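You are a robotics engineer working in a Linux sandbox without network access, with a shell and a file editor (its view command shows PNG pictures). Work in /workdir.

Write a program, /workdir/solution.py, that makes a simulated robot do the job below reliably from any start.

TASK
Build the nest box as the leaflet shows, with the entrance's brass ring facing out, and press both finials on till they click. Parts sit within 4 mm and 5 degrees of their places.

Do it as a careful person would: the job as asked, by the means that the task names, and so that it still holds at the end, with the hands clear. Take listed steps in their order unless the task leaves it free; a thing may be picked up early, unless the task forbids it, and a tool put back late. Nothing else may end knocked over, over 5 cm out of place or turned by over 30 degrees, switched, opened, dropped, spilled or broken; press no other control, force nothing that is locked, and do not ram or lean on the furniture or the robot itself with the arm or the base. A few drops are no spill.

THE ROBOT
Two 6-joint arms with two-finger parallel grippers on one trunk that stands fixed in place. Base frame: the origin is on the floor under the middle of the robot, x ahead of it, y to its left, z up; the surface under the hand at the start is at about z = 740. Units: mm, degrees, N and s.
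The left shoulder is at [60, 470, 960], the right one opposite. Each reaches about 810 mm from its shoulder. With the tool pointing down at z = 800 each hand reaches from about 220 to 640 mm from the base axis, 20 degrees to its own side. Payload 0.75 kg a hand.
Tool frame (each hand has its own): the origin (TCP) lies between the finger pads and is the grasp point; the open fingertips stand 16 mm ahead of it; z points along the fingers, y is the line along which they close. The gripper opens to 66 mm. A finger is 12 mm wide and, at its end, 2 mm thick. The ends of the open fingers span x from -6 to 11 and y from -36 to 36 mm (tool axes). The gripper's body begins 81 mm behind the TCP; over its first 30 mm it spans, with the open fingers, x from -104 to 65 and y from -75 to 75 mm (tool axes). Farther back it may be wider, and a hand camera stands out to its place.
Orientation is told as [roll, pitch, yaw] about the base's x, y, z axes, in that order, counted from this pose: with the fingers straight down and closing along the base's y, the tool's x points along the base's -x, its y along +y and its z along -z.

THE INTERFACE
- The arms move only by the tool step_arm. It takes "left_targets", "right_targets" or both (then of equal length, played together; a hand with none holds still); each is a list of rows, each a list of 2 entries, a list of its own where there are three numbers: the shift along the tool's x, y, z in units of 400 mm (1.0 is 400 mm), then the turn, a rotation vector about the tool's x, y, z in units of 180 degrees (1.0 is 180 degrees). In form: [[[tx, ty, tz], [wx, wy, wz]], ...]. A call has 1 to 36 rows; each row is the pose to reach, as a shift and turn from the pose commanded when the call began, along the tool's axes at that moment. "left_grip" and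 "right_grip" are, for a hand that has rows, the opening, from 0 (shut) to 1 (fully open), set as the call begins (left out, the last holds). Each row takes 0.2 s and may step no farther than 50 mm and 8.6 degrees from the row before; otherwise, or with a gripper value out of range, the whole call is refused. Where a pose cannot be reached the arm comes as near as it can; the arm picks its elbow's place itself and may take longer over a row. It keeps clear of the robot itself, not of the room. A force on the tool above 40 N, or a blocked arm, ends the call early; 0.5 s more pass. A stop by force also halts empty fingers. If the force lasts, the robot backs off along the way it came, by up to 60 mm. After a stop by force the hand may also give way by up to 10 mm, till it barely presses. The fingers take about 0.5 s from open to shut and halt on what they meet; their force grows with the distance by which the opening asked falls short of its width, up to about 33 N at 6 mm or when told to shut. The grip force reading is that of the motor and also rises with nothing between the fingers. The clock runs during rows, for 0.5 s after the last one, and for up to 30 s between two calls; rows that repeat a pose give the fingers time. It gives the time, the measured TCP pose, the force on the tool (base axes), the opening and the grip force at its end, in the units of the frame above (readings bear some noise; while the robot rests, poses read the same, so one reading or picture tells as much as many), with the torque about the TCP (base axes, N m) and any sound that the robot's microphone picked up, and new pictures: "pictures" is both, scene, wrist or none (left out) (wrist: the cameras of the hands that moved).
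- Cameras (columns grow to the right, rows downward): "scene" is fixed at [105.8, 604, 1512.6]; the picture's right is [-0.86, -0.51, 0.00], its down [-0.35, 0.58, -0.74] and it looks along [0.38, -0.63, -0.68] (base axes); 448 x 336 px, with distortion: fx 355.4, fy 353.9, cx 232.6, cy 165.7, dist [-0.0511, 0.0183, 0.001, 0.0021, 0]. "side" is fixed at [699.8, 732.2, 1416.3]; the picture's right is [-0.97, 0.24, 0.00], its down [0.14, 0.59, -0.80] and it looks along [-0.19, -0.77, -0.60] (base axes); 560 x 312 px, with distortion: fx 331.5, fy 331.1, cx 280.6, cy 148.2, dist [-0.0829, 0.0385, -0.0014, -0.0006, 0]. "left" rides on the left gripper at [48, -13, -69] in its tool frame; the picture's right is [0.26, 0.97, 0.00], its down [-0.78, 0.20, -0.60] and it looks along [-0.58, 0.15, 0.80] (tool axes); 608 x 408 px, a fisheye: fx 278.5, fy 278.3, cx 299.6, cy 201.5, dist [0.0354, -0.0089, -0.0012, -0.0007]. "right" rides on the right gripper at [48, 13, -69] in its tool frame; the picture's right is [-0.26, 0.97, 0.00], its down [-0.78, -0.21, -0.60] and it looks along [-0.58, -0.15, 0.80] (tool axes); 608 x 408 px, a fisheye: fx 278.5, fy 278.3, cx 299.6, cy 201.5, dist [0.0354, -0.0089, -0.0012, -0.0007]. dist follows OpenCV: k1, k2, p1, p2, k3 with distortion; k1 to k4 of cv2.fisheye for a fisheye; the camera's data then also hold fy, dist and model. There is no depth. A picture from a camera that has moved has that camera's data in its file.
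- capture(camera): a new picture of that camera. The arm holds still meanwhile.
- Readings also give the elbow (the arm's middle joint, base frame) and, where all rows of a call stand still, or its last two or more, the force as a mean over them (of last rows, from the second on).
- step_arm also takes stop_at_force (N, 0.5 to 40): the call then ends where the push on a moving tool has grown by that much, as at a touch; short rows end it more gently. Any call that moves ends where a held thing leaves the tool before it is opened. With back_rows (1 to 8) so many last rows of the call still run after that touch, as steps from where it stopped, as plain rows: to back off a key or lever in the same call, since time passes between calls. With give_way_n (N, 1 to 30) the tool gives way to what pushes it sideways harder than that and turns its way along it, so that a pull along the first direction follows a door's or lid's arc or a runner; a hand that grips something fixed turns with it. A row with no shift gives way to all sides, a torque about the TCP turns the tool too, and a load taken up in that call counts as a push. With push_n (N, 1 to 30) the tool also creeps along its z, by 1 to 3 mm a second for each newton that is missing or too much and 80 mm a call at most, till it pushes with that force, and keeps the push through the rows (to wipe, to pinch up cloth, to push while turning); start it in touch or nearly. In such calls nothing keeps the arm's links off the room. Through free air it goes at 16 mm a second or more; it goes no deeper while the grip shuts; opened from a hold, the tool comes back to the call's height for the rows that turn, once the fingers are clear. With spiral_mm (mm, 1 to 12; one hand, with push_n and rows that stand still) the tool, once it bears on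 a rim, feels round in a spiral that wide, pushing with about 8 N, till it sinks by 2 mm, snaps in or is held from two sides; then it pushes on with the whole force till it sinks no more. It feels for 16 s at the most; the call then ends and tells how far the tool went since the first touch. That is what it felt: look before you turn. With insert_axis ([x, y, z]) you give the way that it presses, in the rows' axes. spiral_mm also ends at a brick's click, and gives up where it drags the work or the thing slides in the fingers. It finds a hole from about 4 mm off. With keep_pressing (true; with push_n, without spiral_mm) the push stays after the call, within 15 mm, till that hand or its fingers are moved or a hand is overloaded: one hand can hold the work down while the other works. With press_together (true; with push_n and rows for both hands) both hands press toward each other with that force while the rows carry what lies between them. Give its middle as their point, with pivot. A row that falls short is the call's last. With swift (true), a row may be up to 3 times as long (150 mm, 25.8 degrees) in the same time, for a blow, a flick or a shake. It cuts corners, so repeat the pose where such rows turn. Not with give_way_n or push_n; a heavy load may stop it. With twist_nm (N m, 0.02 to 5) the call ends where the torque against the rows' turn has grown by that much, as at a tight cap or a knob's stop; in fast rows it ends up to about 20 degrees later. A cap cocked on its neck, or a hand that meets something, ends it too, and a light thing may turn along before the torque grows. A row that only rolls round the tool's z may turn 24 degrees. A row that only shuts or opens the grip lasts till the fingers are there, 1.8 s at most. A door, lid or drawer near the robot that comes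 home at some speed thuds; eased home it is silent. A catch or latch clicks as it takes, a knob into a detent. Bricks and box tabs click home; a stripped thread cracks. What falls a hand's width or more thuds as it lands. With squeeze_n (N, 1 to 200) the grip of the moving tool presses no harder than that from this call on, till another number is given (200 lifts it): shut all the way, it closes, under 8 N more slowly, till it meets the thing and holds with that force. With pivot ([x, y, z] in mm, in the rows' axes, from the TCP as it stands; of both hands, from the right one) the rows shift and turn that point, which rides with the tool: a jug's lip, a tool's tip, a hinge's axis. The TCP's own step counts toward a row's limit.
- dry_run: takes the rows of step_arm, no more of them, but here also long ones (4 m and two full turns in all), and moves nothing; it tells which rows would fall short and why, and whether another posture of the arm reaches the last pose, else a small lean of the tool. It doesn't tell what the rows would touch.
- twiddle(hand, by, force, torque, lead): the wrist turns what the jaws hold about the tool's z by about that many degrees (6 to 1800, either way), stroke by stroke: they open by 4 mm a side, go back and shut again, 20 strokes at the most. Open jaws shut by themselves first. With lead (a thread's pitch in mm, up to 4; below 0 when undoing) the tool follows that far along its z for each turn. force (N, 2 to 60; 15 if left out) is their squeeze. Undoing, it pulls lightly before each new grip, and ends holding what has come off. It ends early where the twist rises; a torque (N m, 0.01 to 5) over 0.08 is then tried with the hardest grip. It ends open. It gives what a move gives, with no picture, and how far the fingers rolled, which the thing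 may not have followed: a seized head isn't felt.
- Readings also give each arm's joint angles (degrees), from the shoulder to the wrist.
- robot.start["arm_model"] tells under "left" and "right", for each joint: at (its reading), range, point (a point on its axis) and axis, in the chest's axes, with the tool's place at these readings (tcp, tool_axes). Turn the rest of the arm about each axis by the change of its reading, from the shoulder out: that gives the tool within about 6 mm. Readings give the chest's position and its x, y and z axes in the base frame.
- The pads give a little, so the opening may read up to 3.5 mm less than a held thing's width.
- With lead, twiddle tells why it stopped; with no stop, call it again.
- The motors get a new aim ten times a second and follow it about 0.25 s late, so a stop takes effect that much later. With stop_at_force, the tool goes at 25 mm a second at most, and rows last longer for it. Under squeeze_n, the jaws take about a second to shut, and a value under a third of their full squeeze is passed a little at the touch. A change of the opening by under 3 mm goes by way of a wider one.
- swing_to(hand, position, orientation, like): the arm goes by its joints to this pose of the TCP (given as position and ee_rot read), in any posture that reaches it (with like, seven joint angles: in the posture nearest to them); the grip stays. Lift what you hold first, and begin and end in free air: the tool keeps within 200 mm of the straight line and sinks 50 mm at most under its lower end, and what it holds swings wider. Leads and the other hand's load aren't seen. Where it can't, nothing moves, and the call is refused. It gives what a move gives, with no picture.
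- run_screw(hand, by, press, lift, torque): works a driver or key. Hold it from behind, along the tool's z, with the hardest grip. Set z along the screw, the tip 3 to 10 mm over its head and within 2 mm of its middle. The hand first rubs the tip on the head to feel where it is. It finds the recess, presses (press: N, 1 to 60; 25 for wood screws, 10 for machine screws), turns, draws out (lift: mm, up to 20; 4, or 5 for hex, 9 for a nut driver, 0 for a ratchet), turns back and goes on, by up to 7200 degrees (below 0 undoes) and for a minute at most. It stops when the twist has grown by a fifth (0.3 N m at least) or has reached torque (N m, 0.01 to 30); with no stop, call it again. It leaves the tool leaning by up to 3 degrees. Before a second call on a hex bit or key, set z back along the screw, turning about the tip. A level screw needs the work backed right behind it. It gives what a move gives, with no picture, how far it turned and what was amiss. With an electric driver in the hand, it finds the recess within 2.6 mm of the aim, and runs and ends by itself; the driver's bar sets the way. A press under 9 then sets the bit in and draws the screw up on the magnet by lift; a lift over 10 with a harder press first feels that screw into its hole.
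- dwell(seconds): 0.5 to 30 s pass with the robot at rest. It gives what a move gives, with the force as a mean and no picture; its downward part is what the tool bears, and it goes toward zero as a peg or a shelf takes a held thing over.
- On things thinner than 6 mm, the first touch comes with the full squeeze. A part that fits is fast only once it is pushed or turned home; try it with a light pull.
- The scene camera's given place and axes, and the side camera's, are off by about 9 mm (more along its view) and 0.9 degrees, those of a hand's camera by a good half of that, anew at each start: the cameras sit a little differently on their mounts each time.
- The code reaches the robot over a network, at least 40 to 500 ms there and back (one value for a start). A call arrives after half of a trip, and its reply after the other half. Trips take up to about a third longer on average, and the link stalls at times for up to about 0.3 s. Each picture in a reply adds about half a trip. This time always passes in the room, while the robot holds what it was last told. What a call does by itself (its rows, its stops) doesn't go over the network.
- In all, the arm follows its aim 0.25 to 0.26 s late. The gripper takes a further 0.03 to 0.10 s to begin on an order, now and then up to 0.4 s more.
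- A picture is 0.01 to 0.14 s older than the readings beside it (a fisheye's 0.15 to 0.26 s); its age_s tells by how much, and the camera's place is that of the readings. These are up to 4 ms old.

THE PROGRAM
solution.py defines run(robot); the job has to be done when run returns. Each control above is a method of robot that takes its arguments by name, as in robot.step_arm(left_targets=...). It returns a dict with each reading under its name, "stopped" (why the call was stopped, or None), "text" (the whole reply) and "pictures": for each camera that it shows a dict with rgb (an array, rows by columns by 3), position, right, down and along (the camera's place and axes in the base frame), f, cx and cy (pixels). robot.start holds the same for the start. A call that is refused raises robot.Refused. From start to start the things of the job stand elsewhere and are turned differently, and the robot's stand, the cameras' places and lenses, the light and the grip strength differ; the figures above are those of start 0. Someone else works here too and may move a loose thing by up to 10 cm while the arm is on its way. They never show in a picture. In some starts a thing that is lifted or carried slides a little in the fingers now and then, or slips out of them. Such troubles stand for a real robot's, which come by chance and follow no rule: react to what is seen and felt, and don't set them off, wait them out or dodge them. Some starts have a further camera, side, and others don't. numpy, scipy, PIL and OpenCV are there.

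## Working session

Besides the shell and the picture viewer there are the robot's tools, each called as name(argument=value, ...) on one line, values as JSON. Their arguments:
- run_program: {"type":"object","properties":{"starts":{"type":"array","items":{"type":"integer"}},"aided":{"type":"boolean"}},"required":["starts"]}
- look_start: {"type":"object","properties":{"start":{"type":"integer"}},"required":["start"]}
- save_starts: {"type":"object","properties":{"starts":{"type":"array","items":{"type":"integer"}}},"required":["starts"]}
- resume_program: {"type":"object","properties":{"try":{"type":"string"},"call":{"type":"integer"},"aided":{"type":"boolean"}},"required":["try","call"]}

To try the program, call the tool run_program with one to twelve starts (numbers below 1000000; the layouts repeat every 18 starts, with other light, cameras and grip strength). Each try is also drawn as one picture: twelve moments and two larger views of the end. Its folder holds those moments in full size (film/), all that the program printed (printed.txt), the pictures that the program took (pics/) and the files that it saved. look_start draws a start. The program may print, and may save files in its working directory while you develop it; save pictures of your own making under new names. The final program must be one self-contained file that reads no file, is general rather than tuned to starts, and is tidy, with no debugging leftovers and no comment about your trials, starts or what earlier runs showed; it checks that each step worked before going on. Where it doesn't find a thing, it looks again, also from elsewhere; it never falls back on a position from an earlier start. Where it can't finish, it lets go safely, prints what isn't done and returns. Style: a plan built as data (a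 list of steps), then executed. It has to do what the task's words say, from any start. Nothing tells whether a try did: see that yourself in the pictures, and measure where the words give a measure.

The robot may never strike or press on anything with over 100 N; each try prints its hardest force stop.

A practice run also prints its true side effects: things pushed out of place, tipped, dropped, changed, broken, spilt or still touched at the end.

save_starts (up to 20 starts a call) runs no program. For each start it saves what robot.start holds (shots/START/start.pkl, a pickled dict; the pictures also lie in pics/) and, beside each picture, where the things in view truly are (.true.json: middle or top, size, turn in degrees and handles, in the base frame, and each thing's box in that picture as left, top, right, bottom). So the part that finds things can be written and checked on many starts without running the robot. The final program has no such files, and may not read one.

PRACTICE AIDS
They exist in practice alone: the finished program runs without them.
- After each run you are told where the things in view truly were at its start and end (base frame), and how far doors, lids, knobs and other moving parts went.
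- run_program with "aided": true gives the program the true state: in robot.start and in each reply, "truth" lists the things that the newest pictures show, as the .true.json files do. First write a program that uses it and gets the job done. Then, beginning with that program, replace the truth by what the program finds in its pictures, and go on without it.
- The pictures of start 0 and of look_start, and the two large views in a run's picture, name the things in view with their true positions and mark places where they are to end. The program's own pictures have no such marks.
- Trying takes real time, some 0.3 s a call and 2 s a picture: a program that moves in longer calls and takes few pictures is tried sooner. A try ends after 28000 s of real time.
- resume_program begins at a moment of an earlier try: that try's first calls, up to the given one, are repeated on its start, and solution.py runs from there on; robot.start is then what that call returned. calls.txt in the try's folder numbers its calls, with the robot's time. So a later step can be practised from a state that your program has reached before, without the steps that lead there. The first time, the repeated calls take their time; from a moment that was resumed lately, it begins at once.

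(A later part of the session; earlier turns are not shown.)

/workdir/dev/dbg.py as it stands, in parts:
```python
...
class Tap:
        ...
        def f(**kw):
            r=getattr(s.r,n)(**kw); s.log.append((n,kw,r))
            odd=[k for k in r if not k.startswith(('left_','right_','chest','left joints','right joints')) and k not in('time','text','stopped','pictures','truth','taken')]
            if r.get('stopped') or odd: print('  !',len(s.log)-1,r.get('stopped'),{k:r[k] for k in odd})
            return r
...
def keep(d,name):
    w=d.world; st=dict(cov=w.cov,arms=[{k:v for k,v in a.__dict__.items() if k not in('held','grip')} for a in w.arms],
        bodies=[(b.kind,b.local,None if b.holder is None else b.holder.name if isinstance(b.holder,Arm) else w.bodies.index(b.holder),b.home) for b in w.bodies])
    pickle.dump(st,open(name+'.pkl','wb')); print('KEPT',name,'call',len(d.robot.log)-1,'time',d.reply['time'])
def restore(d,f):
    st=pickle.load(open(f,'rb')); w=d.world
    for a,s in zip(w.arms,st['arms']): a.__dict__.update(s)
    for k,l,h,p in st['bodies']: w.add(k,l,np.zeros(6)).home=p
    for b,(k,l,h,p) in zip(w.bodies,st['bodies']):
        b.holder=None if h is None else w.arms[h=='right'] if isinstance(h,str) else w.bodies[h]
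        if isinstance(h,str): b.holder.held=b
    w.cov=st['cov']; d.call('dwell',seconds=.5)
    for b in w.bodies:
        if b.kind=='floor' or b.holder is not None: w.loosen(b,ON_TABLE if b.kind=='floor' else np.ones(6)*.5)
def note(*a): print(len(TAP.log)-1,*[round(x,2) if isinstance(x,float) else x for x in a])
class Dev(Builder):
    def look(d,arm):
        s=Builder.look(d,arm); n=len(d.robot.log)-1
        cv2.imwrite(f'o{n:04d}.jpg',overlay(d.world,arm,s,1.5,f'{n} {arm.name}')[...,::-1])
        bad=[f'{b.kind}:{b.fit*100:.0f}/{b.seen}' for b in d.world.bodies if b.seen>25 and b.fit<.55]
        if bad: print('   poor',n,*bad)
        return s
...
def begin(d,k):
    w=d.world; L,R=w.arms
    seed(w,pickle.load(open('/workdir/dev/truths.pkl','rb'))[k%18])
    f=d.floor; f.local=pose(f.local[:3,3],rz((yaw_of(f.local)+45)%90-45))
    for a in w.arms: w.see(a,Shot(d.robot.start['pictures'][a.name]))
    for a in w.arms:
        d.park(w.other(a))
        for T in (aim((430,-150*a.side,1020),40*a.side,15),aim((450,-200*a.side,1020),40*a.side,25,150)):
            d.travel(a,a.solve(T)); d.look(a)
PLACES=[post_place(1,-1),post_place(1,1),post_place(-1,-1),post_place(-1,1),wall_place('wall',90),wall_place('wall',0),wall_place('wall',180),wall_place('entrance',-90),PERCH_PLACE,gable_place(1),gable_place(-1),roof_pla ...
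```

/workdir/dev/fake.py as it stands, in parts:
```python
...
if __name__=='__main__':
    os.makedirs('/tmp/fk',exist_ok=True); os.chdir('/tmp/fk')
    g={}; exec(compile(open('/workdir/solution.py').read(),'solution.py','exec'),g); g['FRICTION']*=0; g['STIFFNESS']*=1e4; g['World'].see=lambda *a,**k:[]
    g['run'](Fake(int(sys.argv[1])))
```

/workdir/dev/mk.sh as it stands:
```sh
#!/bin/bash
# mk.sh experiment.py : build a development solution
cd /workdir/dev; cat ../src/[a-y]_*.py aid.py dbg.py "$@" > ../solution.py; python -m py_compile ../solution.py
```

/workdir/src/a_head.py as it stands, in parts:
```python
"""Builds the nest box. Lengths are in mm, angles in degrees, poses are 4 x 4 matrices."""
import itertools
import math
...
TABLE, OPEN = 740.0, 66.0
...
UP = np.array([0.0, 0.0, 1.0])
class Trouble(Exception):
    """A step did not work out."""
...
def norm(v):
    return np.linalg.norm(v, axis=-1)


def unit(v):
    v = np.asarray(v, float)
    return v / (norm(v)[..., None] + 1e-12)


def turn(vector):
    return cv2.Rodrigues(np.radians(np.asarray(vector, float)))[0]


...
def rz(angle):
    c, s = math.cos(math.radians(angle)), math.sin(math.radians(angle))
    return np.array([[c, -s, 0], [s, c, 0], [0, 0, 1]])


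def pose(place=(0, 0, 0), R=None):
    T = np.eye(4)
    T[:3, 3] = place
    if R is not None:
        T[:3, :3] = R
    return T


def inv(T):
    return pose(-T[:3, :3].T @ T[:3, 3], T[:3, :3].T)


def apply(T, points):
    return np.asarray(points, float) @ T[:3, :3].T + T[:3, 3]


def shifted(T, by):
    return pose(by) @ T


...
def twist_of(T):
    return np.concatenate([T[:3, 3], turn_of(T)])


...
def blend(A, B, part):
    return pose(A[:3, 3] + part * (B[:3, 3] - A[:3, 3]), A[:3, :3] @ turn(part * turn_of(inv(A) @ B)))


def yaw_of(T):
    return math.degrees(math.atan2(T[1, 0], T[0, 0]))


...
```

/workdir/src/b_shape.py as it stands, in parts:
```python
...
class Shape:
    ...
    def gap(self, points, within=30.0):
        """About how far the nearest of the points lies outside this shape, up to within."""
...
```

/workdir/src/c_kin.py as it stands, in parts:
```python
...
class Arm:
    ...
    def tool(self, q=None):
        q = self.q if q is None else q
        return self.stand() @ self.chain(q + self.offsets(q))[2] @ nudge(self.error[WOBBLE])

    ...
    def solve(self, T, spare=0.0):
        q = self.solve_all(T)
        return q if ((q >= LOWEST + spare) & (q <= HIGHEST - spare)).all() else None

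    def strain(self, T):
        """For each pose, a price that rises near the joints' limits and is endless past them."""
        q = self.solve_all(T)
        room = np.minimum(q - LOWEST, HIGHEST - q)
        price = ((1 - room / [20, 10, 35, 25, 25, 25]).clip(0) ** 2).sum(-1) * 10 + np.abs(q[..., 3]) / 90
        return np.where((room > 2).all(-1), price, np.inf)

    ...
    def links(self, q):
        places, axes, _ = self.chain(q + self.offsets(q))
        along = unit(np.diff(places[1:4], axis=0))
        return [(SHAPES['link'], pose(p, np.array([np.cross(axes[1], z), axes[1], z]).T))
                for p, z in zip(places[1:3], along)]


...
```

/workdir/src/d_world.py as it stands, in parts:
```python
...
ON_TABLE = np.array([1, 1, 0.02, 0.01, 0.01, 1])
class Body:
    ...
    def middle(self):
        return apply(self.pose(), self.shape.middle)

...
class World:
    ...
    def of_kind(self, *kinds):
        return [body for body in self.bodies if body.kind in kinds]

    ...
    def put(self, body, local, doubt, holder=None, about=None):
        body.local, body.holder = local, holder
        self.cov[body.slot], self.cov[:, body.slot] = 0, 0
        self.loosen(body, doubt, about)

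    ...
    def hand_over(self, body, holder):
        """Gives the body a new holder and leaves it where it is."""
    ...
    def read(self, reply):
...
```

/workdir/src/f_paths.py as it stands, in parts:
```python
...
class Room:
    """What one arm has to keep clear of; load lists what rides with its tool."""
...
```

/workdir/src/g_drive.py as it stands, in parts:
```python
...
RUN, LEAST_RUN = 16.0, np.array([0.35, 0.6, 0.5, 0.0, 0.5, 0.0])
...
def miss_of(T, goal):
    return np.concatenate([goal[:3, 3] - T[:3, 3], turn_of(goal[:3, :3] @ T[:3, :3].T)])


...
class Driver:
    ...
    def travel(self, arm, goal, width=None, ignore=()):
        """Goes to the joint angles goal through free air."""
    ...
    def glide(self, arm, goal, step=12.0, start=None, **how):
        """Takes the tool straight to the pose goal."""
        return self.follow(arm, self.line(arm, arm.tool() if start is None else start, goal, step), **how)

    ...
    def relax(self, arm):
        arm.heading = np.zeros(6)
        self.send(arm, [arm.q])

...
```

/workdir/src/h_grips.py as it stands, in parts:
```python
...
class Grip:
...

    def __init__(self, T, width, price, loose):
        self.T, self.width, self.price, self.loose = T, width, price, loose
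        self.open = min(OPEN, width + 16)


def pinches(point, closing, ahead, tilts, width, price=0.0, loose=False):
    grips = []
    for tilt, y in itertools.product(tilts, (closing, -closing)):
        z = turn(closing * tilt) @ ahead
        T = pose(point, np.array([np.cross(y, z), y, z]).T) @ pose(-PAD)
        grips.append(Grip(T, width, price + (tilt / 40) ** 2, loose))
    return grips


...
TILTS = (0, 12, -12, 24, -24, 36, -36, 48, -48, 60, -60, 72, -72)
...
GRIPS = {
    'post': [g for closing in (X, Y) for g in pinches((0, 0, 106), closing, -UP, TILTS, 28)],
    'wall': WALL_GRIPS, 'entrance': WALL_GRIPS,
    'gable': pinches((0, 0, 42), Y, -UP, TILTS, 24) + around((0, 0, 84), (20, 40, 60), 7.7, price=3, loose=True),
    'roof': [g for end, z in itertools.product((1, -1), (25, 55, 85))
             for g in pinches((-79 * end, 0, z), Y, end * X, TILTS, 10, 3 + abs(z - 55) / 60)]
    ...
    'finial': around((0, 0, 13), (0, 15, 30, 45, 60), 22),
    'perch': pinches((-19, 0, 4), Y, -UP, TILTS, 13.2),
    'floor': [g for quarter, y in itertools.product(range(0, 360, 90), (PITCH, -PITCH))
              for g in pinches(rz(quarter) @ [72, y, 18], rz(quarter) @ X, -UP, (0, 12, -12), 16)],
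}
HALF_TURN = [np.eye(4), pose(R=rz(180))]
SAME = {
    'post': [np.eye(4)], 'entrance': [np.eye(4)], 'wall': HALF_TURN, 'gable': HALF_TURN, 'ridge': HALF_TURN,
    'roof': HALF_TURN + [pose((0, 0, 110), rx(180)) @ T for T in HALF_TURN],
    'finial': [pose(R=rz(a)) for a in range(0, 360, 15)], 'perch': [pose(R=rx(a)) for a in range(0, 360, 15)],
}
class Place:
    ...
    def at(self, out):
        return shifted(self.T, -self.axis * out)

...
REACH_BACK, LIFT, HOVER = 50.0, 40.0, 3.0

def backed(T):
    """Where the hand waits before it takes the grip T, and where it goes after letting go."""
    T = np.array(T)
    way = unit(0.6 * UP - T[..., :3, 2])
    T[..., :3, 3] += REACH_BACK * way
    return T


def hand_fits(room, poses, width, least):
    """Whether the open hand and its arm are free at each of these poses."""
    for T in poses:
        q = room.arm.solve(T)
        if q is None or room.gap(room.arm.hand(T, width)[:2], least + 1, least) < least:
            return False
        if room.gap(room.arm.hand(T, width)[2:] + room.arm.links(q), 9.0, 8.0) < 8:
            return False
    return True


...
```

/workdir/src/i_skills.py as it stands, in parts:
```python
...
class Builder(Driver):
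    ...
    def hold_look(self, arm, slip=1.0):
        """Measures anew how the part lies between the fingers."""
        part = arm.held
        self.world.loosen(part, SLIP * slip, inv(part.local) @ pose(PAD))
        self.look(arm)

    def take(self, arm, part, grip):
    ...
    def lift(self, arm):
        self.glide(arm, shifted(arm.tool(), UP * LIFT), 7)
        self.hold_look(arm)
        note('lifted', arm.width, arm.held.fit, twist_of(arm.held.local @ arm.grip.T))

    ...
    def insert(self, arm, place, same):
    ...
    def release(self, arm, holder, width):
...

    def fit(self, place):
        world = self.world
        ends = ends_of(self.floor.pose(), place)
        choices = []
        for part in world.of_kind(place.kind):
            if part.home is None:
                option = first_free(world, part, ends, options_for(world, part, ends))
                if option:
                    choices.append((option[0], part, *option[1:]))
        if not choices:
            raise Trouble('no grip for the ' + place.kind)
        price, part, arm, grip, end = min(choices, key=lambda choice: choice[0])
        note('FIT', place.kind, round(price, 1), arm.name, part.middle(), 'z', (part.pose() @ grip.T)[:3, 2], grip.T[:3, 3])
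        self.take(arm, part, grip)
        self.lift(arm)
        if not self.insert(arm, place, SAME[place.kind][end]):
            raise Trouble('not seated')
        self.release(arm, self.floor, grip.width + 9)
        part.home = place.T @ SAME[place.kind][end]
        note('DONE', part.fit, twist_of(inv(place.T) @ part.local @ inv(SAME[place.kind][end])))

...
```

```bash
cd /workdir/src; python - <<'E'
s=open('h_grips.py').read()
a=s.index("def hand_fits(")
s=s[:a]+'''class Station:
    """Where a hand takes or leaves a part. Each of the ways is a row of the part's poses that ends at rest."""

    def __init__(self, world, part, ways, tight=False):
        self.world, self.part, self.ways, self.tight = world, part, np.array(ways), tight
        self.grips, self.known, self.rooms = GRIPS[part.kind], {}, {}
        tools = self.ways[:, ::-1, None] @ np.array([grip.T for grip in self.grips])
        self.tools = np.concatenate([tools, backed(tools[:, :1], 0.4), backed(tools[:, :1])], 1)
        self.price = {arm: arm.strain(self.tools).max(1) for arm in world.arms}

    def fits(self, arm, T, width):
        if arm not in self.rooms:
            self.rooms[arm] = Room(self.world, arm, [self.part], with_other=False)
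        room, hand = self.rooms[arm], arm.hand(T, width)
        return room.gap(hand[:2], 2.0, 0.8) >= 0.8 and room.gap(hand[2:] + arm.links(arm.solve(T)), 9.0, 8.0) >= 8

    def free(self, arm, way, number):
        """Whether the arm and its hand are clear of everything with this grip."""
        if (arm, way, number) not in self.known:
            grip = self.grips[number]
            width = grip.loosed if self.tight else grip.open
            self.known[arm, way, number] = all(self.fits(arm, T, width) for T in self.tools[way, :, number])
        return self.known[arm, way, number]


def resting(world, part, T):
    return Station(world, part, [[shifted(T, UP * LIFT) @ same, T @ same] for same in SAME[part.kind]])


def seat(world, part, place, frame):
    outs = (place.depth + HOVER + RUN, place.depth / 2, 0)
    return Station(world, part, [[frame @ place.at(out) @ same for out in outs] for same in SAME[part.kind]], True)


Move = collections.namedtuple('Move', 'price part arm grip way')


def prices(source, target, loose):
    extra = [grip.price if loose or not grip.loose else np.inf for grip in source.grips]
    return np.array([source.price[arm][0] + target.price[arm] + extra for arm in source.world.arms])


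def cheapest(source, target, loose=False, limit=1000):
    """The best move from source to target in one grip, or None."""
    total = prices(source, target, loose)
    for index in np.argsort(total, None)[:min(limit, np.isfinite(total).sum())]:
        side, way, number = np.unravel_index(index, total.shape)
        arm = source.world.arms[side]
        if source.free(arm, 0, number) and target.free(arm, way, number):
            return Move(total[side, way, number], source.part, arm, source.grips[number], way)
    return None


# ---------------------------------------------------------------- room on the table

LYING = {'perch': 6.6, 'gable': 0.0, 'ridge': 0.0, 'finial': 0.0}
SITE = np.array([365.0, 35.0])


def footprint(shape, *poses):
    return cv2.convexHull(np.vstack([apply(T, shape.corners)[:, :2] for T in poses]).astype(np.float32))[:, 0]


def apart(a, b):
    """About how far two convex outlines lie apart; below 0 where they overlap."""
    ways = unit(np.vstack([np.roll(outline, 1, 0) - outline for outline in (a, b)])[:, ::-1] * [1, -1])
    a, b = a @ ways.T, b @ ways.T
    return np.maximum(a.min(0) - b.max(0), b.min(0) - a.max(0)).max()


def on_table(world, outline, margin):
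    return all(cv2.pointPolygonTest(world.table, (float(x), float(y)), True) >= margin for x, y in outline)


def site_for(world):
    """Where both arms can work on the floor board, and it has few things in its way."""
    floor, best = world.of_kind('floor')[0], (math.inf, None)
    outlines = {body: footprint(body.shape, body.pose()) for body in world.bodies if body is not floor}
    for x, y in itertools.product(range(330, 500, 10), range(-40, 121, 10)):
        T = pose((x, y, TABLE))
        there, swept = footprint(floor.shape, T), footprint(floor.shape, floor.pose(), T)
        if on_table(world, there, 2):
            price = (((x, y) - SITE) ** 2 / [900, 400]).sum()
            for body, outline in outlines.items():
                if body.kind in LYING:
                    price += 1.5 * in_way(body, outline, there, swept)
                else:
                    price += max(0.0, 25 - apart(outline, there)) ** 2 / 60 + 100 * (apart(outline, swept) < 0)
            best = min(best, (price, T), key=lambda option: option[0])
    if best[1] is None:
        raise Trouble('no room on the table to build')
    return best[1]


def in_way(body, outline, there, swept):
    return apart(outline, swept) < 12 or apart(outline, there) < (50 if body.kind == 'gable' else 12)


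def staging(world, part, place, frame, keep_clear):
    """A move that sets the part down on the table where it can be taken for its place, and that spot."""
    source, target = resting(world, part, part.pose()), seat(world, part, place, frame)
    others = [footprint(body.shape, body.pose()) for body in world.bodies if body is not part]
    yaws = {'finial': [0], 'perch': [-30, 0, 30]}.get(part.kind, range(0, 180, 30))
    spots = []
    for x, y, yaw in itertools.product(range(280, 541, 30), range(-480, 481, 30), yaws):
        T = pose((x, y, TABLE + LYING[part.kind]), rz(yaw))
        outline = footprint(part.shape, T)
        if on_table(world, outline, 12) and all(apart(outline, area) > 55 for area in keep_clear):
            room = min(apart(outline, other) for other in others)
            if room > 22:
                spots.append((norm(T[:2, 3] - part.middle()[:2]) / 200 + 60 / room, T))
    rated = []
    for price, T in sorted(spots, key=lambda spot: spot[0])[:400:1 if len(SAME[part.kind]) < 5 else 3]:
        spot = resting(world, part, T)
        rated.append((price + prices(source, spot, True).min() + prices(spot, target, False).min(), price, spot, T))
    best = (math.inf, None, None)
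    for least, price, spot, T in sorted(rated, key=lambda option: option[0])[:120]:
        if least + 1 >= best[0]:
            break
        first = cheapest(source, spot, True, 200)
        second = first and cheapest(spot, target, False, 200)
        if second and price + first.price + second.price < best[0]:
            best = (price + first.price + second.price, first, T @ SAME[part.kind][first.way])
    return best
'''
s=s.replace('''def backed(T):''','''def backed(T, part=1.0):''').replace("T[..., :3, 3] += REACH_BACK * way","T[..., :3, 3] += part * REACH_BACK * way")
s=s.replace("self.open = min(OPEN, width + 16)","self.open, self.loosed = min(OPEN, width + spare), width + 8")
s=s.replace("def __init__(self, T, width, price, loose):","def __init__(self, T, width, price, loose, spare):")
s=s.replace("price=0.0, loose=False):","price=0.0, loose=False, spare=16):").replace("price + (tilt / 40) ** 2, loose))","price + (tilt / 40) ** 2, loose, spare))")
s=s.replace("(0, 12, -12), 16)]","(0, 12, -12, 24, -24), 16, spare=8)]")
s=s.replace("'perch': pinches((-19, 0, 4), Y, -UP, TILTS, 13.2),","'perch': pinches((-19, 0, 4), Y, -UP, (-14, -24, -36), 13.2)\n    + pinches((-19, 0, 4), Y, -UP, (0, 18, 36, -50), 13.2, loose=True),")
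s=s.replace("'post': [np.eye(4)], 'entrance'","'floor': [np.eye(4)], 'post': [np.eye(4)], 'entrance'").replace("'gable': HALF_TURN, 'ridge': HALF_TURN,\n    'roof'","'gable': HALF_TURN,\n    'ridge': HALF_TURN, 'roof'")
open('h_grips.py','w').write(s)
s=open('a_head.py').read().replace("import itertools","import collections\nimport itertools"); open('a_head.py','w').write(s)

s=open('i_skills.py').read()
a=s.index("    def fit(self, place):")
s=s[:a]+'''    def choose(self, place):
        """The best move of a part to place; a part that cannot go there in one grip is first set down elsewhere."""
        world = self.world
        for _ in range(3):
            frame = place.frame(world)
            parts = [part for part in world.of_kind(place.kind) if part.home is None]
            target = seat(world, parts[0], place, frame)
            moves = [cheapest(resting(world, part, part.pose()), target) for part in parts]
            move = min(filter(None, moves), key=lambda move: move.price, default=None)
            if (move and move.price < 9) or place.kind not in LYING:
                break
            area = [footprint(self.floor.shape, frame)]
            price, first, spot = min((staging(world, part, place, frame, area) for part in parts),
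                                     key=lambda option: option[0])
            if first is None or (move and move.price < price):
                break
            self.set_down(first, spot)
        if move is None:
            raise Trouble('found no way to take the %s to its place' % place.kind)
        return move

    def fit(self, place):
        price, part, arm, grip, way = self.choose(place)
        same = SAME[place.kind][way]
        note('FIT', place.kind, round(price, 1), arm.name, part.middle(), 'z', (part.pose() @ grip.T)[:3, 2], grip.T[:3, 3])
        self.take(arm, part, grip)
        self.lift(arm)
        if not self.insert(arm, place, same):
            raise Trouble('not seated')
        self.release(arm, self.floor, grip.loosed)
        part.home = place.T @ same
        note('DONE', part.fit, twist_of(inv(place.T) @ part.local @ inv(same)))

    def set_down(self, move, goal):
        world = self.world
        price, part, arm, grip, _ = move
        note('MOVE', part.kind, arm.name, price, grip.T[:3, 3], part.middle(), goal[:2, 3], yaw_of(goal))
        self.take(arm, part, grip)
        self.lift(arm)
        self.travel(arm, arm.solve(shifted(goal, UP * LIFT) @ inv(part.local), -2))
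        self.hold_look(arm)
        self.glide(arm, shifted(goal, UP * 8) @ inv(part.local), 8)
        self.glide(arm, shifted(goal, -UP) @ inv(part.local), 3, trust=0)
        note('down', miss_of(part.pose(), goal))
        self.release(arm, None, grip.open)
        note('MOVED', part.fit, miss_of(part.pose(), goal))
        flat = miss_of(part.pose(), goal) * [1, 1, 0, 0, 0, 1]
        world.put(part, pose(goal[:3, 3] - flat[:3], turn(-flat[3:]) @ goal[:3, :3]), ON_TABLE)

    def prepare(self, places):
        """Clears a site within reach of both arms and draws the floor board there."""
        world, floor = self.world, self.floor
        site = site_for(world)
        note('SITE', site[:2, 3])
        there, swept = footprint(floor.shape, site), footprint(floor.shape, floor.pose(), site)
        for _ in range(8):
            parts = [part for part in world.of_kind(*LYING)
                     if in_way(part, footprint(part.shape, part.pose()), there, swept)]
            if not parts:
                break
            for part in parts:
                place = next(place for place in places if place.kind == part.kind)
                _, move, spot = staging(world, part, place, site, [swept])
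                if move:
                    self.set_down(move, spot)
                    break
            else:
                raise Trouble('found no way to clear the table')
        for _ in range(4):
            miss = miss_of(floor.pose(), site)
            if norm(miss[:3]) < 14 and abs(miss[5]) < 5:
                return
            source = Station(world, floor, [[floor.pose()]])
            for share in (1, 0.6, 0.3):
                goal = blend(floor.pose(), site, share)
                move = cheapest(source, Station(world, floor, [[blend(floor.pose(), goal, 0.5), goal]]))
                if move:
                    self.drag(move, goal)
                    break
        raise Trouble('the floor board could not be brought within reach')

    def drag(self, move, goal):
        world = self.world
        price, floor, arm, grip, _ = move
        note('DRAG', arm.name, price, grip.T[:3, 3])
        self.take(arm, floor, grip)
        world.hand_over(floor, None)
        self.glide(arm, shifted(goal @ grip.T, UP * 2), 6, trust=0)
        note('dragged', miss_of(arm.tool(), goal @ grip.T), arm.force, arm.width)
        self.relax(arm)
        there = arm.tool() @ inv(grip.T)
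        world.put(floor, pose((*there[:2, 3], TABLE), rz(yaw_of(there))), ON_TABLE * [2, 2, 1, 1, 1, 8], None, pose(grip.T[:3, 3]))
        arm.held = None
        self.grip(arm, grip.loosed)
        self.glide(arm, backed(arm.tool()), 9)
        self.look(arm)
        note('floor', floor.fit, twist_of(floor.pose()), twist_of(goal))
'''
open('i_skills.py','w').write(s)
s=open('../dev/dbg.py').read()
s=s.replace("    f=d.floor; f.local","    x=w.of_kind('post rack')[0].local[0,3]-225; w.table=np.array([[x,-600],[x+600,-600],[x+600,650],[x,650]],np.float32)\n    f=d.floor; f.local")
s=s.replace("st=dict(cov=w.cov,","st=dict(cov=w.cov,table=w.table,").replace("w.cov=st['cov'];","w.cov=st['cov']; w.table=st['table'];")
open('../dev/dbg.py','w').write(s)
E
cd ../dev; cat > e4.py <<'E'
def experiment(d):
    begin(d,int(os.getcwd().split('start')[-1])); d.prepare(PLACES)
    keep(d,'k0')
    for i,p in enumerate(PLACES[:-1]):
        d.fit(p); keep(d,f'k{i+1}')
E
sed -i "s#os.makedirs('/tmp/fk',exist_ok=True); os.chdir('/tmp/fk')#D='/tmp/fk/start'+sys.argv[1]; os.makedirs(D,exist_ok=True); os.chdir(D)#; s#g\['World'\].see=#g['Dev'].look=lambda *a:None; g['World'].see=#" fake.py
cat > allfake.sh <<'E'
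#!/bin/bash
cd /workdir/dev; mkdir -p /tmp/fk
printf "%s\n" "$@" | xargs -P2 -I{} sh -c 'python fake.py {} > /tmp/fk/{}.txt 2>&1'
for k in "$@"; do echo -n "$k: "; awk '/SITE/{printf "%s%s%s ",$3,$4,$5} /DRAG/{printf "D%.0f ",$4} / MOVE /{printf "M-%s%.0f ",substr($3,1,2),$5} /FIT/{printf "%s%s%.0f ",substr($3,1,1),toupper(substr($5,1,1)),$4} /KEPT last/{printf "calls %s t %.0f ",$4,$6} /^real/{printf "cpu %s ",$4} /^[A-Za-z]*(Trouble|Error)/{printf "%s",$0} END{print ""}' /tmp/fk/$k.txt; done
E
chmod +x allfake.sh; ./mk.sh e4.py; time ./allfake.sh $(seq 0 17)
```

```text
0: [390.30.] M-pe1 D1 pL2 pL0 pL1 pL2 wL4 wL16 wL0 eL0 pR1 gR2 M-ga4 gR0 rR0 rR7 rR5 fR3 calls 329 t 887 cpu 47 
1: [400.60.] M-ga0 M-ri2 D0 pL1 pL0 pL0 pL0 wL2 wL4 wL0 eL0 calls 199 t 544 cpu 42 Trouble: found no way to take the perch to its place
2: [360.40.] M-pe0 D0 pL1 pL0 pL0 pL0 wL1 wL6 wL0 eL0 M-pe0 pR0 gR6 gR1 rR0 rR7 M-ri0 rR4 fR6 calls 346 t 941 cpu 47 
3: [370.20.] M-ga1 M-fi0 M-ri0 D0 pL2 pL0 pL0 pL0 wL3 wL13 wL0 eL0 pL7 gR1 M-ga7 gR0 rR0 rR6 rR5 fL1 calls 364 t 1019 cpu 68 
4: [440.30.] M-pe0 D0 pL9 pL1 pL1 pL2 wL14 calls 120 t 341 cpu 18 Trouble: found no way to take the wall to its place
5: [360.40.] M-ga1 M-pe5 M-ri0 D0 pL1 pL0 pL0 pL0 wL1 wL6 wL0 eL0 M-pe1 pL3 gR1 M-ga5 gR1 rR0 rR6 M-ri7 rR4 calls 357 t 992 cpu 76 Trouble: found no way to take the finial to its place
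6: [360.30.] M-pe1 M-ri0 D0 pL1 pL0 pL0 pL0 wL1 wL9 wL0 eL0 M-pe1 pL3 gR2 gR1 rR0 rR7 rR6 fR3 calls 349 t 962 cpu 51 
7: [410.20.] M-ga0 D0 pL2 pL0 pL1 pL0 wL8 wL16 wL1 eL2 calls 187 t 513 cpu 29 Trouble: found no way to take the perch to its place
8: [390.30.] M-fi0 M-pe0 D2 pL2 pL0 pL1 pL1 wL5 calls 129 t 368 cpu 18 Trouble: found no way to take the wall to its place
9: [390.-10.] M-pe0 D0 calls 27 t 98 cpu 6 Trouble: found no way to take the post to its place
10: [360.30.] M-pe0 D0 pL1 pL0 pL0 pL1 wL1 wL9 wL0 eL0 M-pe0 pR3 gR2 gR1 rR0 rR9 calls 273 t 747 cpu 47 Trouble: no free way for the right arm
11: [390.30.] M-ga0 D0 pL2 pL0 pL0 pL0 wL4 wL12 wL0 eL0 calls 187 t 510 cpu 32 Trouble: found no way to take the perch to its place
12: [350.40.] D0 pL1 pL0 pL0 pL0 wL1 wL5 wL0 eL0 calls 177 t 486 cpu 31 Trouble: found no way to take the perch to its place
13: [360.40.] M-ga0 M-fi0 M-pe0 D0 pL1 pL0 pL0 pL0 wL1 wL5 wL0 eL0 pR0 gR1 gR1 rR0 rR22 M-ri1 rR4 fL1 calls 357 t 973 cpu 55 
14: [390.40.] M-ri0 D1 pL2 pL0 pL0 calls 69 t 200 cpu 20 Trouble: no free way for the right arm
15: [360.40.] M-fi0 M-pe2 D0 pL1 pL0 pL0 pL0 wL1 wL6 wL0 eL0 pR1 gR6 M-ga6 gR1 rR0 rR7 rR6 fR2 calls 341 t 918 cpu 51 
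16: [400.30.] D0 pL3 pL0 pL0 pL0 wL4 wL8 wL0 eL0 calls 174 t 485 cpu 26 Trouble: found no way to take the perch to its place
17: [390.30.] M-pe1 D0 pL2 pL0 pL1 pL2 wL4 wL16 wL0 eL0 pL1 gR5 M-ga4 gR0 rR0 rR7 rR4 fR2 calls 337 t 933 cpu 50 
real	8m29.801s
user	11m52.375s
sys	0m4.855s
```

run_program(starts=[0,6,15,17], aided=true)

```text
start 0: the program crashed; ended at 453 s after 227 calls; force stops 0; side effects: nb wall2 is still touched; picture: runs/011_start0/film.png
truly, at the start (base frame, mm): mortised floor board middle [560.0, 15.0, 749.0], turned -86.0 degrees; grooved post middle [427.0, 165.0, 828.0], turned -90.0 degrees; grooved post middle [493.0, 165.0, 828.0], turned 90.0 degrees; grooved post middle [558.0, 165.0, 828.0], turned 0.0 degrees; grooved post middle [622.0, 165.0, 828.0], turned -90.0 degrees; entrance wall middle [510.0, 255.0, 817.0], turned 0.0 degrees; plain wall middle [510.0, 305.0, 817.0], turned 0.0 degrees; plain wall middle [510.0, 355.0, 817.0], turned 0.0 degrees; plain wall middle [510.0, 405.0, 817.0], turned 0.0 degrees; walnut perch middle [410.0, -64.0, 746.0], turned -82.0 degrees; pine gable middle [545.0, -169.0, 791.0], turned -86.0 degrees; pine gable middle [624.0, -224.0, 791.0], turned -83.0 degrees; teal roof board middle [540.0, -335.0, 803.0], turned -3.0 degrees; teal roof board middle [540.0, -385.0, 803.0], turned -3.0 degrees; white ridge bar middle [405.0, -160.0, 751.0], turned -171.0 degrees; red finial middle [677.0, -300.0, 756.0], turned -51.0 degrees
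truly, at the end (base frame, mm): mortised floor board middle [396.0, 30.0, 749.0], turned -91.0 degrees; grooved post middle [453.0, 85.0, 826.0], turned 178.0 degrees; grooved post middle [451.0, -27.0, 826.0], turned 89.0 degrees; grooved post middle [339.0, -25.0, 826.0], turned -1.0 degrees; grooved post middle [341.0, 87.0, 826.0], turned -91.0 degrees; entrance wall middle [510.0, 255.0, 817.0], turned 0.0 degrees; plain wall middle [450.0, 26.0, 988.0], turned -91.0 degrees; plain wall middle [510.0, 355.0, 817.0], turned 0.0 degrees; plain wall middle [510.0, 405.0, 817.0], turned 0.0 degrees; walnut perch middle [453.0, -236.0, 746.0], turned -121.0 degrees; pine gable middle [545.0, -169.0, 791.0], turned -86.0 degrees; pine gable middle [624.0, -224.0, 791.0], turned -83.0 degrees; teal roof board middle [540.0, -335.0, 803.0], turned -3.0 degrees; teal roof board middle [540.0, -385.0, 803.0], turned -3.0 degrees; white ridge bar middle [405.0, -160.0, 751.0], turned -171.0 degrees; red finial middle [677.0, -300.0, 756.0], turned -51.0 degrees
 2.   9.1  0.4  0.1 -0.3] [ 0.8 -0.8  6.1]
161   in -1.0 1.6 [ 1.4  1.7  1.6  0.4  0.1 -0.1] [-0.3 -1.6  7. ]
162   push 8 [ 1.3  1.5 -0.1  0.4 -0.   0.1] [-1.5  3.1  5.4] 27.0
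   poor 165 post:46/197
165   seated 0.46 [-0.  -0.2  0.2 -0.9  0.6 -0.1] [-1.5  0.2  1.3 -0.7  2.5 -0.6]
168 DONE 0.94 [-0.4  0.  -0.2 -0.4  0.1  0.1]
KEPT k4 call 168 time 356.6
168 FIT wall 5.2 left [510.6 305.7 816.8] z [ 0.4  0.  -0.9] [-16.5   0.  127.5]
173 at grip 3.03 1.19
174 at grip 0.58 0.03
175 width 6.9 32.6
177 lifted 6.9 0.77 [ 0.4  0.1 -0.7  0.4  1.   0.2]
179 carried 0.83 [ 0.6 -0.1 -0.5  0.4  1.5  0.1]
181 observed 0.88 [ 0.1 -0.1 -0.3  0.3  0.9  0.4] [ 0.  -1.2 -0.1 -0.4  0.  -0.2]
183   hover 0.37 -2.04
184    seen 0.93 -2.16
185   hover 1.1 -3.56
186   hover 1.03 -2.17
187   hover 0.64 -3.86
188    seen 0.95 -3.94
189   hover 0.6 -6.06
190    seen 0.75 -6.28
191   in 137.0 141.3 [ -2.3  -0.9 141.4  -0.5   0.5  -0.1] [ 20.1 -17.8   8.4]
192   in 131.0 141.4 [ -3.8  -1.3 141.6  -0.8   1.   -0.1] [ 18.1 -16.2  10.6]
195   seated 0.92 [ -3.7  -1.2 141.7  -0.9   0.8   0.1] [ 0.2 -0.1 -0.4  0.2  1.   0.3]
199   hover 0.88 -3.05
200   hover 0.93 -3.59
201   hover 0.89 -6.5
202   hover 1.07 -1.46
203   hover 0.93 -1.65
204   hover 1.32 -2.37
205   hover 1.24 -2.62
206   hover 1.33 -2.13
207   hover 1.24 -3.49
208   hover 1.3 -4.86
209   in 137.0 141.3 [ -3.3  -0.5 141.5  -0.4   0.6   0. ] [-14.2  12.6  -3. ]
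210   in 131.0 140.3 [ -6.7  -0.7 140.7  -0.5   1.3  -0.2] [ 14.9 -13.4  18.5]
213   seated 0.59 [ -2.2  -0.3 140.9  -0.5  -0.8  -0.1] [ 0.3 -0.2 -1.   0.2  3.5 -0. ]
217   hover 0.16 -1.9
218    seen 1.53 -2.46
219   hover 0.6 -4.2
220    seen 0.57 -4.12
221   in 137.0 141.6 [ -2.7   0.7 141.7  -0.3   0.4  -0.3] [ 21.  -17.9   8.8]
222   in 131.0 139.7 [ -4.7   0.4 140.   -0.5   1.   -0.2] [ 19.6 -16.4   9.1]
225   seated 0.88 [ -5.2   0.8 139.7  -0.4   1.   -0.2] [-0.3 -0.1 -0.5  0.2  3.   0.2]
KEPT last call 227 time 453.1
real 711 cpu 59
Traceback (most recent call last):
  File "solution.py", line 1531, in run
    try: experiment(d)
         ~~~~~~~~~~^^^
  File "solution.py", line 1549, in experiment
    d.fit(p); keep(d,f'k{i+1}')
    ~~~~~^^^
  File "solution.py", line 1390, in fit
    raise Trouble('not seated')
<run_path>.Trouble: not seated

start 6: the program crashed; ended at 516 s after 251 calls; force stops 1, the hardest at 43 N; side effects: nb wall4 is still touched; picture: runs/011_start6/film.png
truly, at the start (base frame, mm): mortised floor board middle [485.0, 88.0, 749.0], turned 101.0 degrees; grooved post middle [377.0, 215.0, 828.0], turned -90.0 degrees; grooved post middle [442.0, 215.0, 828.0], turned 90.0 degrees; grooved post middle [507.0, 215.0, 828.0], turned 0.0 degrees; grooved post middle [572.0, 215.0, 828.0], turned -90.0 degrees; entrance wall middle [460.0, 305.0, 817.0], turned 0.0 degrees; plain wall middle [460.0, 355.0, 817.0], turned 0.0 degrees; plain wall middle [460.0, 405.0, 817.0], turned 0.0 degrees; plain wall middle [460.0, 455.0, 817.0], turned 0.0 degrees; walnut perch middle [286.0, 72.0, 746.0], turned -72.0 degrees; pine gable middle [494.0, -158.0, 791.0], turned -102.0 degrees; pine gable middle [553.0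, -139.0, 791.0], turned -86.0 degrees; teal roof board middle [490.0, -285.0, 803.0], turned -3.0 degrees; teal roof board middle [490.0, -335.0, 803.0], turned -3.0 degrees; white ridge bar middle [403.0, -123.0, 751.0], turned 72.0 degrees; red finial middle [557.0, -37.0, 756.0], turned -89.0 degrees
truly, at the end (base frame, mm): mortised floor board middle [366.0, 34.0, 749.0], turned 89.0 degrees; grooved post middle [420.0, -23.0, 826.0], turned 89.0 degrees; grooved post middle [423.0, 89.0, 826.0], turned 178.0 degrees; grooved post middle [308.0, -21.0, 826.0], turned -1.0 degrees; grooved post middle [311.0, 91.0, 826.0], turned -91.0 degrees; entrance wall middle [460.0, 305.0, 817.0], turned 0.0 degrees; plain wall middle [460.0, 355.0, 817.0], turned 0.0 degrees; plain wall middle [460.0, 405.0, 817.0], turned 0.0 degrees; plain wall middle [421.0, 38.0, 1031.0], turned 90.0 degrees; walnut perch middle [299.0, 295.0, 746.0], turned -60.0 degrees; pine gable middle [494.0, -158.0, 791.0], turned -102.0 degrees; pine gable middle [553.0, -139.0, 791.0], turned -86.0 degrees; teal roof board middle [490.0, -285.0, 803.0], turned -3.0 degrees; teal roof board middle [490.0, -335.0, 803.0], turned -3.0 degrees; white ridge bar middle [310.0, -211.0, 751.0], turned 90.0 degrees; red finial middle [557.0, -37.0, 756.0], turned -89.0 degrees
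o far': '1, the hardest at 43 N'}
  ! 230 None {'stops so far': '1, the hardest at 43 N'}
230   hover 2.35 -5.43
  ! 231 None {'stops so far': '1, the hardest at 43 N'}
231   hover 0.8 -3.48
  ! 232 None {'stops so far': '1, the hardest at 43 N'}
232   hover 0.93 -2.23
  ! 233 None {'stops so far': '1, the hardest at 43 N'}
233   hover 0.83 -3.47
  ! 234 None {'stops so far': '1, the hardest at 43 N'}
234   hover 0.53 -1.22
   poor 235 post:40/118
235    seen 1.26 -1.31
  ! 236 None {'stops so far': '1, the hardest at 43 N'}
236   hover 0.99 -3.92
  ! 237 None {'stops so far': '1, the hardest at 43 N'}
237   hover 0.3 -3.7
   poor 238 post:38/118
238    seen 2.84 -3.13
  ! 239 None {'stops so far': '1, the hardest at 43 N'}
239   hover 1.23 -2.25
  ! 240 None {'stops so far': '1, the hardest at 43 N'}
240   hover 0.48 -3.73
   poor 241 post:38/118 wall:55/201
241    seen 0.47 -3.94
  ! 242 None {'stops so far': '1, the hardest at 43 N'}
242   in 137.0 136.9 [ -2.3   3.2 136.9   0.3  -0.   -0.4] [ 2.3 -1.7  6. ]
  ! 243 None {'stops so far': '1, the hardest at 43 N'}
243   in 131.0 130.8 [ -2.2   2.5 130.8   0.3  -0.   -0.2] [ 3.  -2.8  5.4]
  ! 244 None {'stops so far': '1, the hardest at 43 N'}
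244   in 101.0 100.9 [ -1.6   3.1 100.9   0.3  -0.1  -0.3] [ 3.2 -3.7  5.6]
  ! 245 None {'stops so far': '1, the hardest at 43 N'}
245   in 71.0 83.2 [-5.8  0.2 83.3 -0.3  1.3  0. ] [ 2.6 -1.2 11.9]
  ! 246 None {'stops so far': '1, the hardest at 43 N'}
246   push 8 [-2.1  0.6 78.3 -0.   0.5 -0.1] [-1.8  3.1  4.5] 7.2
  ! 247 None {'stops so far': '1, the hardest at 43 N'}
   poor 248 post:30/150 post:1/339 floor:49/47 wall:40/244 ridge:0/109
   poor 249 post:22/212 post:28/191 post:47/118 wall:47/137
249   seated 0.47 [-0.2  0.6 78.2  0.2  0.4 -0.1] [ 0.9  0.5 -4.2  2.  -5.9  0.2]
  ! 250 None {'stops so far': '1, the hardest at 43 N'}
   poor 251 post:3/268 floor:48/33 wall:32/268 ridge:5/124
KEPT last call 251 time 516.2
real 846 cpu 74
Traceback (most recent call last):
  File "solution.py", line 1531, in run
    try: experiment(d)
         ~~~~~~~~~~^^^
  File "solution.py", line 1549, in experiment
    d.fit(p); keep(d,f'k{i+1}')
    ~~~~~^^^
  File "solution.py", line 1390, in fit
    raise Trouble('not seated')
<run_path>.Trouble: not seated

start 15: the program crashed; ended at 588 s after 272 calls; force stops 0; side effects: nb wall3 is still touched; picture: runs/011_start15/film.png
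truly, at the start (base frame, mm): mortised floor board middle [452.0, 37.0, 749.0], turned 178.0 degrees; grooved post middle [377.0, 215.0, 828.0], turned -90.0 degrees; grooved post middle [443.0, 215.0, 828.0], turned 90.0 degrees; grooved post middle [508.0, 215.0, 828.0], turned 0.0 degrees; grooved post middle [572.0, 215.0, 828.0], turned -90.0 degrees; entrance wall middle [460.0, 305.0, 817.0], turned 0.0 degrees; plain wall middle [460.0, 355.0, 817.0], turned 0.0 degrees; plain wall middle [460.0, 405.0, 817.0], turned 0.0 degrees; plain wall middle [460.0, 455.0, 817.0], turned 0.0 degrees; walnut perch middle [308.0, 53.0, 746.0], turned -101.0 degrees; pine gable middle [477.0, -158.0, 791.0], turned -84.0 degrees; pine gable middle [579.0, -58.0, 791.0], turned -86.0 degrees; teal roof board middle [490.0, -285.0, 803.0], turned -3.0 degrees; teal roof board middle [490.0, -335.0, 803.0], turned -3.0 degrees; white ridge bar middle [400.0, -158.0, 751.0], turned -76.0 degrees; red finial middle [294.0, -40.0, 756.0], turned -112.0 degrees
truly, at the end (base frame, mm): mortised floor board middle [362.0, 42.0, 749.0], turned -179.0 degrees; grooved post middle [419.0, -13.0, 826.0], turned 91.0 degrees; grooved post middle [418.0, 99.0, 826.0], turned -179.0 degrees; grooved post middle [307.0, -14.0, 826.0], turned 1.0 degrees; grooved post middle [305.0, 98.0, 826.0], turned -89.0 degrees; entrance wall middle [460.0, 305.0, 817.0], turned 0.0 degrees; plain wall middle [460.0, 355.0, 817.0], turned 0.0 degrees; plain wall middle [360.0, -15.0, 988.0], turned 180.0 degrees; plain wall middle [419.0, 42.0, 827.0], turned 91.0 degrees; walnut perch middle [334.0, -205.0, 746.0], turned -120.0 degrees; pine gable middle [477.0, -158.0, 791.0], turned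 -84.0 degrees; pine gable middle [579.0, -58.0, 791.0], turned -86.0 degrees; teal roof board middle [490.0, -285.0, 803.0], turned -3.0 degrees; teal roof board middle [490.0, -335.0, 803.0], turned -3.0 degrees; white ridge bar middle [400.0, -158.0, 751.0], turned -76.0 degrees; red finial middle [281.0, -120.0, 756.0], turned -118.0 degrees
 41.0 40.8 [-0.5  0.2 40.8 -0.1  0.2 -0.1] [ 2.3 -2.2  6. ]
209   in 11.0 11.6 [-0.4 -0.  11.6 -0.1  0.1 -0. ] [ 1.6 -1.9  6.4]
210   in -1.0 -0.2 [-0.3 -0.6 -0.2 -0.1  0.1  0. ] [ 3.4 -0.7  8. ]
211   push 8 [-0.5 -1.2 -0.2 -0.2  0.2  0.1] [ 6.6 -6.  12.3] 7.1
   poor 214 wall:54/39
214   seated 0.54 [-1.1 -0.4 -0.1 -0.   0.5  0.4] [ 0.8 -0.1 -2.2 -0.3 -0.7 -0.2]
217 DONE 0.89 [-1.7 -0.6 -0.5 -0.1  0.5  0.1]
KEPT k5 call 217 time 479.4
217 FIT wall 7.2 left [460.3 405.4 816.7] z [-0.4 -0.  -0.9] [  6.    0.  125.1]
222 at grip 0.93 -0.69
223 width 6.9 27.0
225 lifted 6.9 0.79 [-0.3 -0.5 -1.2  0.8 -0.1  0.1]
228 carried 0.95 [-0.  -0.3 -1.4 -0.   0.  -0.2]
231 observed 0.97 [ 0.1 -0.2 -0.5  0.  -0.  -0.1] [-0.1  0.1  0.1  0.   0.2 -0.3]
233   hover 1.34 -3.62
234   hover 2.19 -3.04
235   hover 0.96 -2.95
236   hover 2.17 -2.94
237   hover 1.51 -3.46
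238   hover 1.9 -3.26
239   hover 0.41 -3.07
240    seen 0.89 -3.12
241   in 137.0 140.2 [  0.5  -1.  140.3  -0.2  -0.3  -0. ] [ 14.5 -31.9   9.6]
242   in 131.0 140.1 [  1.   -1.3 140.2  -0.9  -0.6   0. ] [ 12.  -26.1   9.4]
245   seated 0.94 [  0.8  -1.6 140.6  -0.9  -0.7   0.1] [-0.  -0.2 -0.6  0.1  0.1 -0.1]
249   hover 0.25 -3.83
250    seen 0.26 -3.54
251   in 137.0 140.7 [  0.3  -0.5 140.7  -0.2  -0.2  -0.1] [ 14.5 -31.3   9.3]
252   in 131.0 140.3 [  0.7  -1.6 140.4  -0.8  -0.4  -0.1] [ 12.3 -28.4  10.7]
   poor 254 post:34/52
255   seated 0.92 [  0.6  -1.7 140.6  -0.9  -0.4  -0.1] [-0.  -0.2 -0.6  0.1  0.1 -0.1]
259   hover 1.72 -3.69
260   hover 1.64 -3.16
261   hover 1.83 -2.94
262   hover 0.97 -3.34
263   hover 1.01 -2.84
264   hover 0.59 -2.93
265    seen 0.85 -2.75
266   in 137.0 140.8 [ -0.9  -0.6 140.8  -0.3   0.   -0.2] [ 14.5 -32.1   9.1]
267   in 131.0 140.4 [ -0.4  -2.6 140.5  -1.   -0.5  -0.3] [ 12.3 -27.3  11.5]
   poor 269 post:42/51
270   seated 0.94 [ -0.4  -2.8 140.7  -0.9  -0.5  -0.2] [-0.  -0.2 -0.8  0.1  0.1 -0.1]
KEPT last call 272 time 587.7
real 949 cpu 83
Traceback (most recent call last):
  File "solution.py", line 1531, in run
    try: experiment(d)
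         ~~~~~~~~~~^^^
  File "solution.py", line 1549, in experiment
    d.fit(p); keep(d,f'k{i+1}')
    ~~~~~^^^
  File "solution.py", line 1390, in fit
    raise Trouble('not seated')
<run_path>.Trouble: not seated

start 17: the program crashed; ended at 445 s after 221 calls; force stops 0; side effects: none; picture: runs/011_start17/film.png
truly, at the start (base frame, mm): mortised floor board middle [489.0, 0.0, 749.0], turned 180.0 degrees; grooved post middle [427.0, 165.0, 828.0], turned -90.0 degrees; grooved post middle [493.0, 165.0, 828.0], turned 90.0 degrees; grooved post middle [558.0, 165.0, 828.0], turned 0.0 degrees; grooved post middle [622.0, 165.0, 828.0], turned -90.0 degrees; entrance wall middle [510.0, 255.0, 817.0], turned 0.0 degrees; plain wall middle [510.0, 305.0, 817.0], turned 0.0 degrees; plain wall middle [510.0, 355.0, 817.0], turned 0.0 degrees; plain wall middle [510.0, 405.0, 817.0], turned 0.0 degrees; walnut perch middle [367.0, -20.0, 746.0], turned -94.0 degrees; pine gable middle [547.0, -221.0, 791.0], turned -69.0 degrees; pine gable middle [633.0, -212.0, 791.0], turned -95.0 degrees; teal roof board middle [540.0, -335.0, 803.0], turned -3.0 degrees; teal roof board middle [540.0, -385.0, 803.0], turned -3.0 degrees; white ridge bar middle [448.0, -187.0, 751.0], turned -84.0 degrees; red finial middle [328.0, -153.0, 756.0], turned 143.0 degrees
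truly, at the end (base frame, mm): mortised floor board middle [397.0, 27.0, 749.0], turned 178.0 degrees; grooved post middle [454.0, 82.0, 826.0], turned 178.0 degrees; grooved post middle [451.0, -30.0, 826.0], turned 88.0 degrees; grooved post middle [339.0, -27.0, 826.0], turned -1.0 degrees; grooved post middle [342.0, 85.0, 826.0], turned -91.0 degrees; entrance wall middle [510.0, 255.0, 817.0], turned 0.0 degrees; plain wall middle [452.0, 25.0, 827.0], turned -91.0 degrees; plain wall middle [510.0, 355.0, 817.0], turned 0.0 degrees; plain wall middle [510.0, 405.0, 817.0], turned 0.0 degrees; walnut perch middle [391.0, -295.0, 746.0], turned -120.0 degrees; pine gable middle [547.0, -221.0, 791.0], turned -69.0 degrees; pine gable middle [633.0, -212.0, 791.0], turned -95.0 degrees; teal roof board middle [540.0, -335.0, 803.0], turned -3.0 degrees; teal roof board middle [540.0, -385.0, 803.0], turned -3.0 degrees; white ridge bar middle [448.0, -187.0, 751.0], turned -84.0 degrees; red finial middle [328.0, -153.0, 756.0], turned 143.0 degrees
3  -0.2 140.2  -0.4   0.5  -0.2] [ 23.6 -18.5   7.8]
173   in 131.0 139.9 [ -2.3  -1.5 140.1  -0.7   0.7  -0. ] [ 19.9 -16.4  10.3]
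176   seated 0.95 [ -2.1  -1.7 141.1  -1.    0.7   0.1] [ 0.4 -0.2 -0.8  0.1  0.3  0.3]
180   hover 0.37 -3.4
181    seen 1.07 -3.97
182   hover 3.09 -2.59
183   hover 1.43 -3.13
184   hover 2.89 -2.08
185   hover 1.7 -3.54
186   hover 1.82 -2.8
187   hover 1.8 -3.32
188   hover 0.85 -2.96
189    seen 0.77 -2.79
190   in 137.0 141.0 [ -3.5   0.5 141.2  -0.3   0.7  -0.1] [ 19.9 -16.6   6.3]
191   in 131.0 139.4 [ -4.7   0.4 139.7  -0.6   1.2  -0.1] [ 19.7 -18.3   9.1]
194   seated 0.71 [ -4.    0.8 139.7  -0.5   0.9   0.3] [ 0.5 -0.1 -0.6  0.1  0.7 -0. ]
198   hover 1.04 -2.63
199   hover 1.08 -3.04
200   hover 0.36 -2.85
201    seen 1.31 -3.49
202   hover 0.77 -3.21
203    seen 0.93 -3.35
204   hover 1.19 -2.33
205   hover 1.0 -3.37
206   hover 0.61 -6.26
207    seen 0.57 -6.37
208   in 137.0 134.8 [  0.3   0.3 134.7  -0.   -0.1  -0.2] [ 24.1 -21.1   6.9]
209   in 131.0 129.0 [  0.8   0.3 128.9  -0.   -0.2  -0.2] [ 22.9 -20.3   5.6]
210   in 101.0 102.1 [ -1.8   0.6 102.2  -0.2   0.4  -0.1] [ 20.5 -16.7   3.5]
211   in 71.0 72.9 [-1.7  1.  73.  -0.1  0.4  0. ] [ 3.8 -1.8  5.2]
212   in 41.0 44.4 [-2.   0.7 44.5 -0.1  0.4 -0.2] [ 2.2 -2.   6.6]
213   in 11.0 12.6 [-1.8  0.4 12.7 -0.1  0.3 -0.4] [ 2.3 -0.2  7.3]
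214   in -1.0 0.7 [-1.4  0.1  0.8 -0.1  0.4 -0.4] [ 2.9 -0.9  5.8]
215   push 8 [-2.5 -0.1  0.1 -0.1  0.6 -0.3] [ 5.1 -3.5  7.9] 6.7
   poor 217 wall:37/47
   poor 218 wall:52/47
218   seated 0.52 [-1.4 -0.2  0.  -0.3  0.  -0.1] [ 0.1 -0.2 -0.6  0.1  1.1  0.3]
221 DONE 0.95 [-0.6  0.4  0.4  0.2 -0.1  0. ]
KEPT k5 call 221 time 444.9
KEPT last call 221 time 444.9
real 700 cpu 62
Traceback (most recent call last):
  File "solution.py", line 1531, in run
    try: experiment(d)
         ~~~~~~~~~~^^^
  File "solution.py", line 1549, in experiment
    d.fit(p); keep(d,f'k{i+1}')
    ~~~~~^^^
  File "solution.py", line 1384, in fit
    price, part, arm, grip, way = self.choose(place)
                                  ~~~~~~~~~~~^^^^^^^
  File "solution.py", line 1380, in choose
    raise Trouble('found no way to take the %s to its place' % place.kind)
<run_path>.Trouble: found no way to take the wall to its place
```

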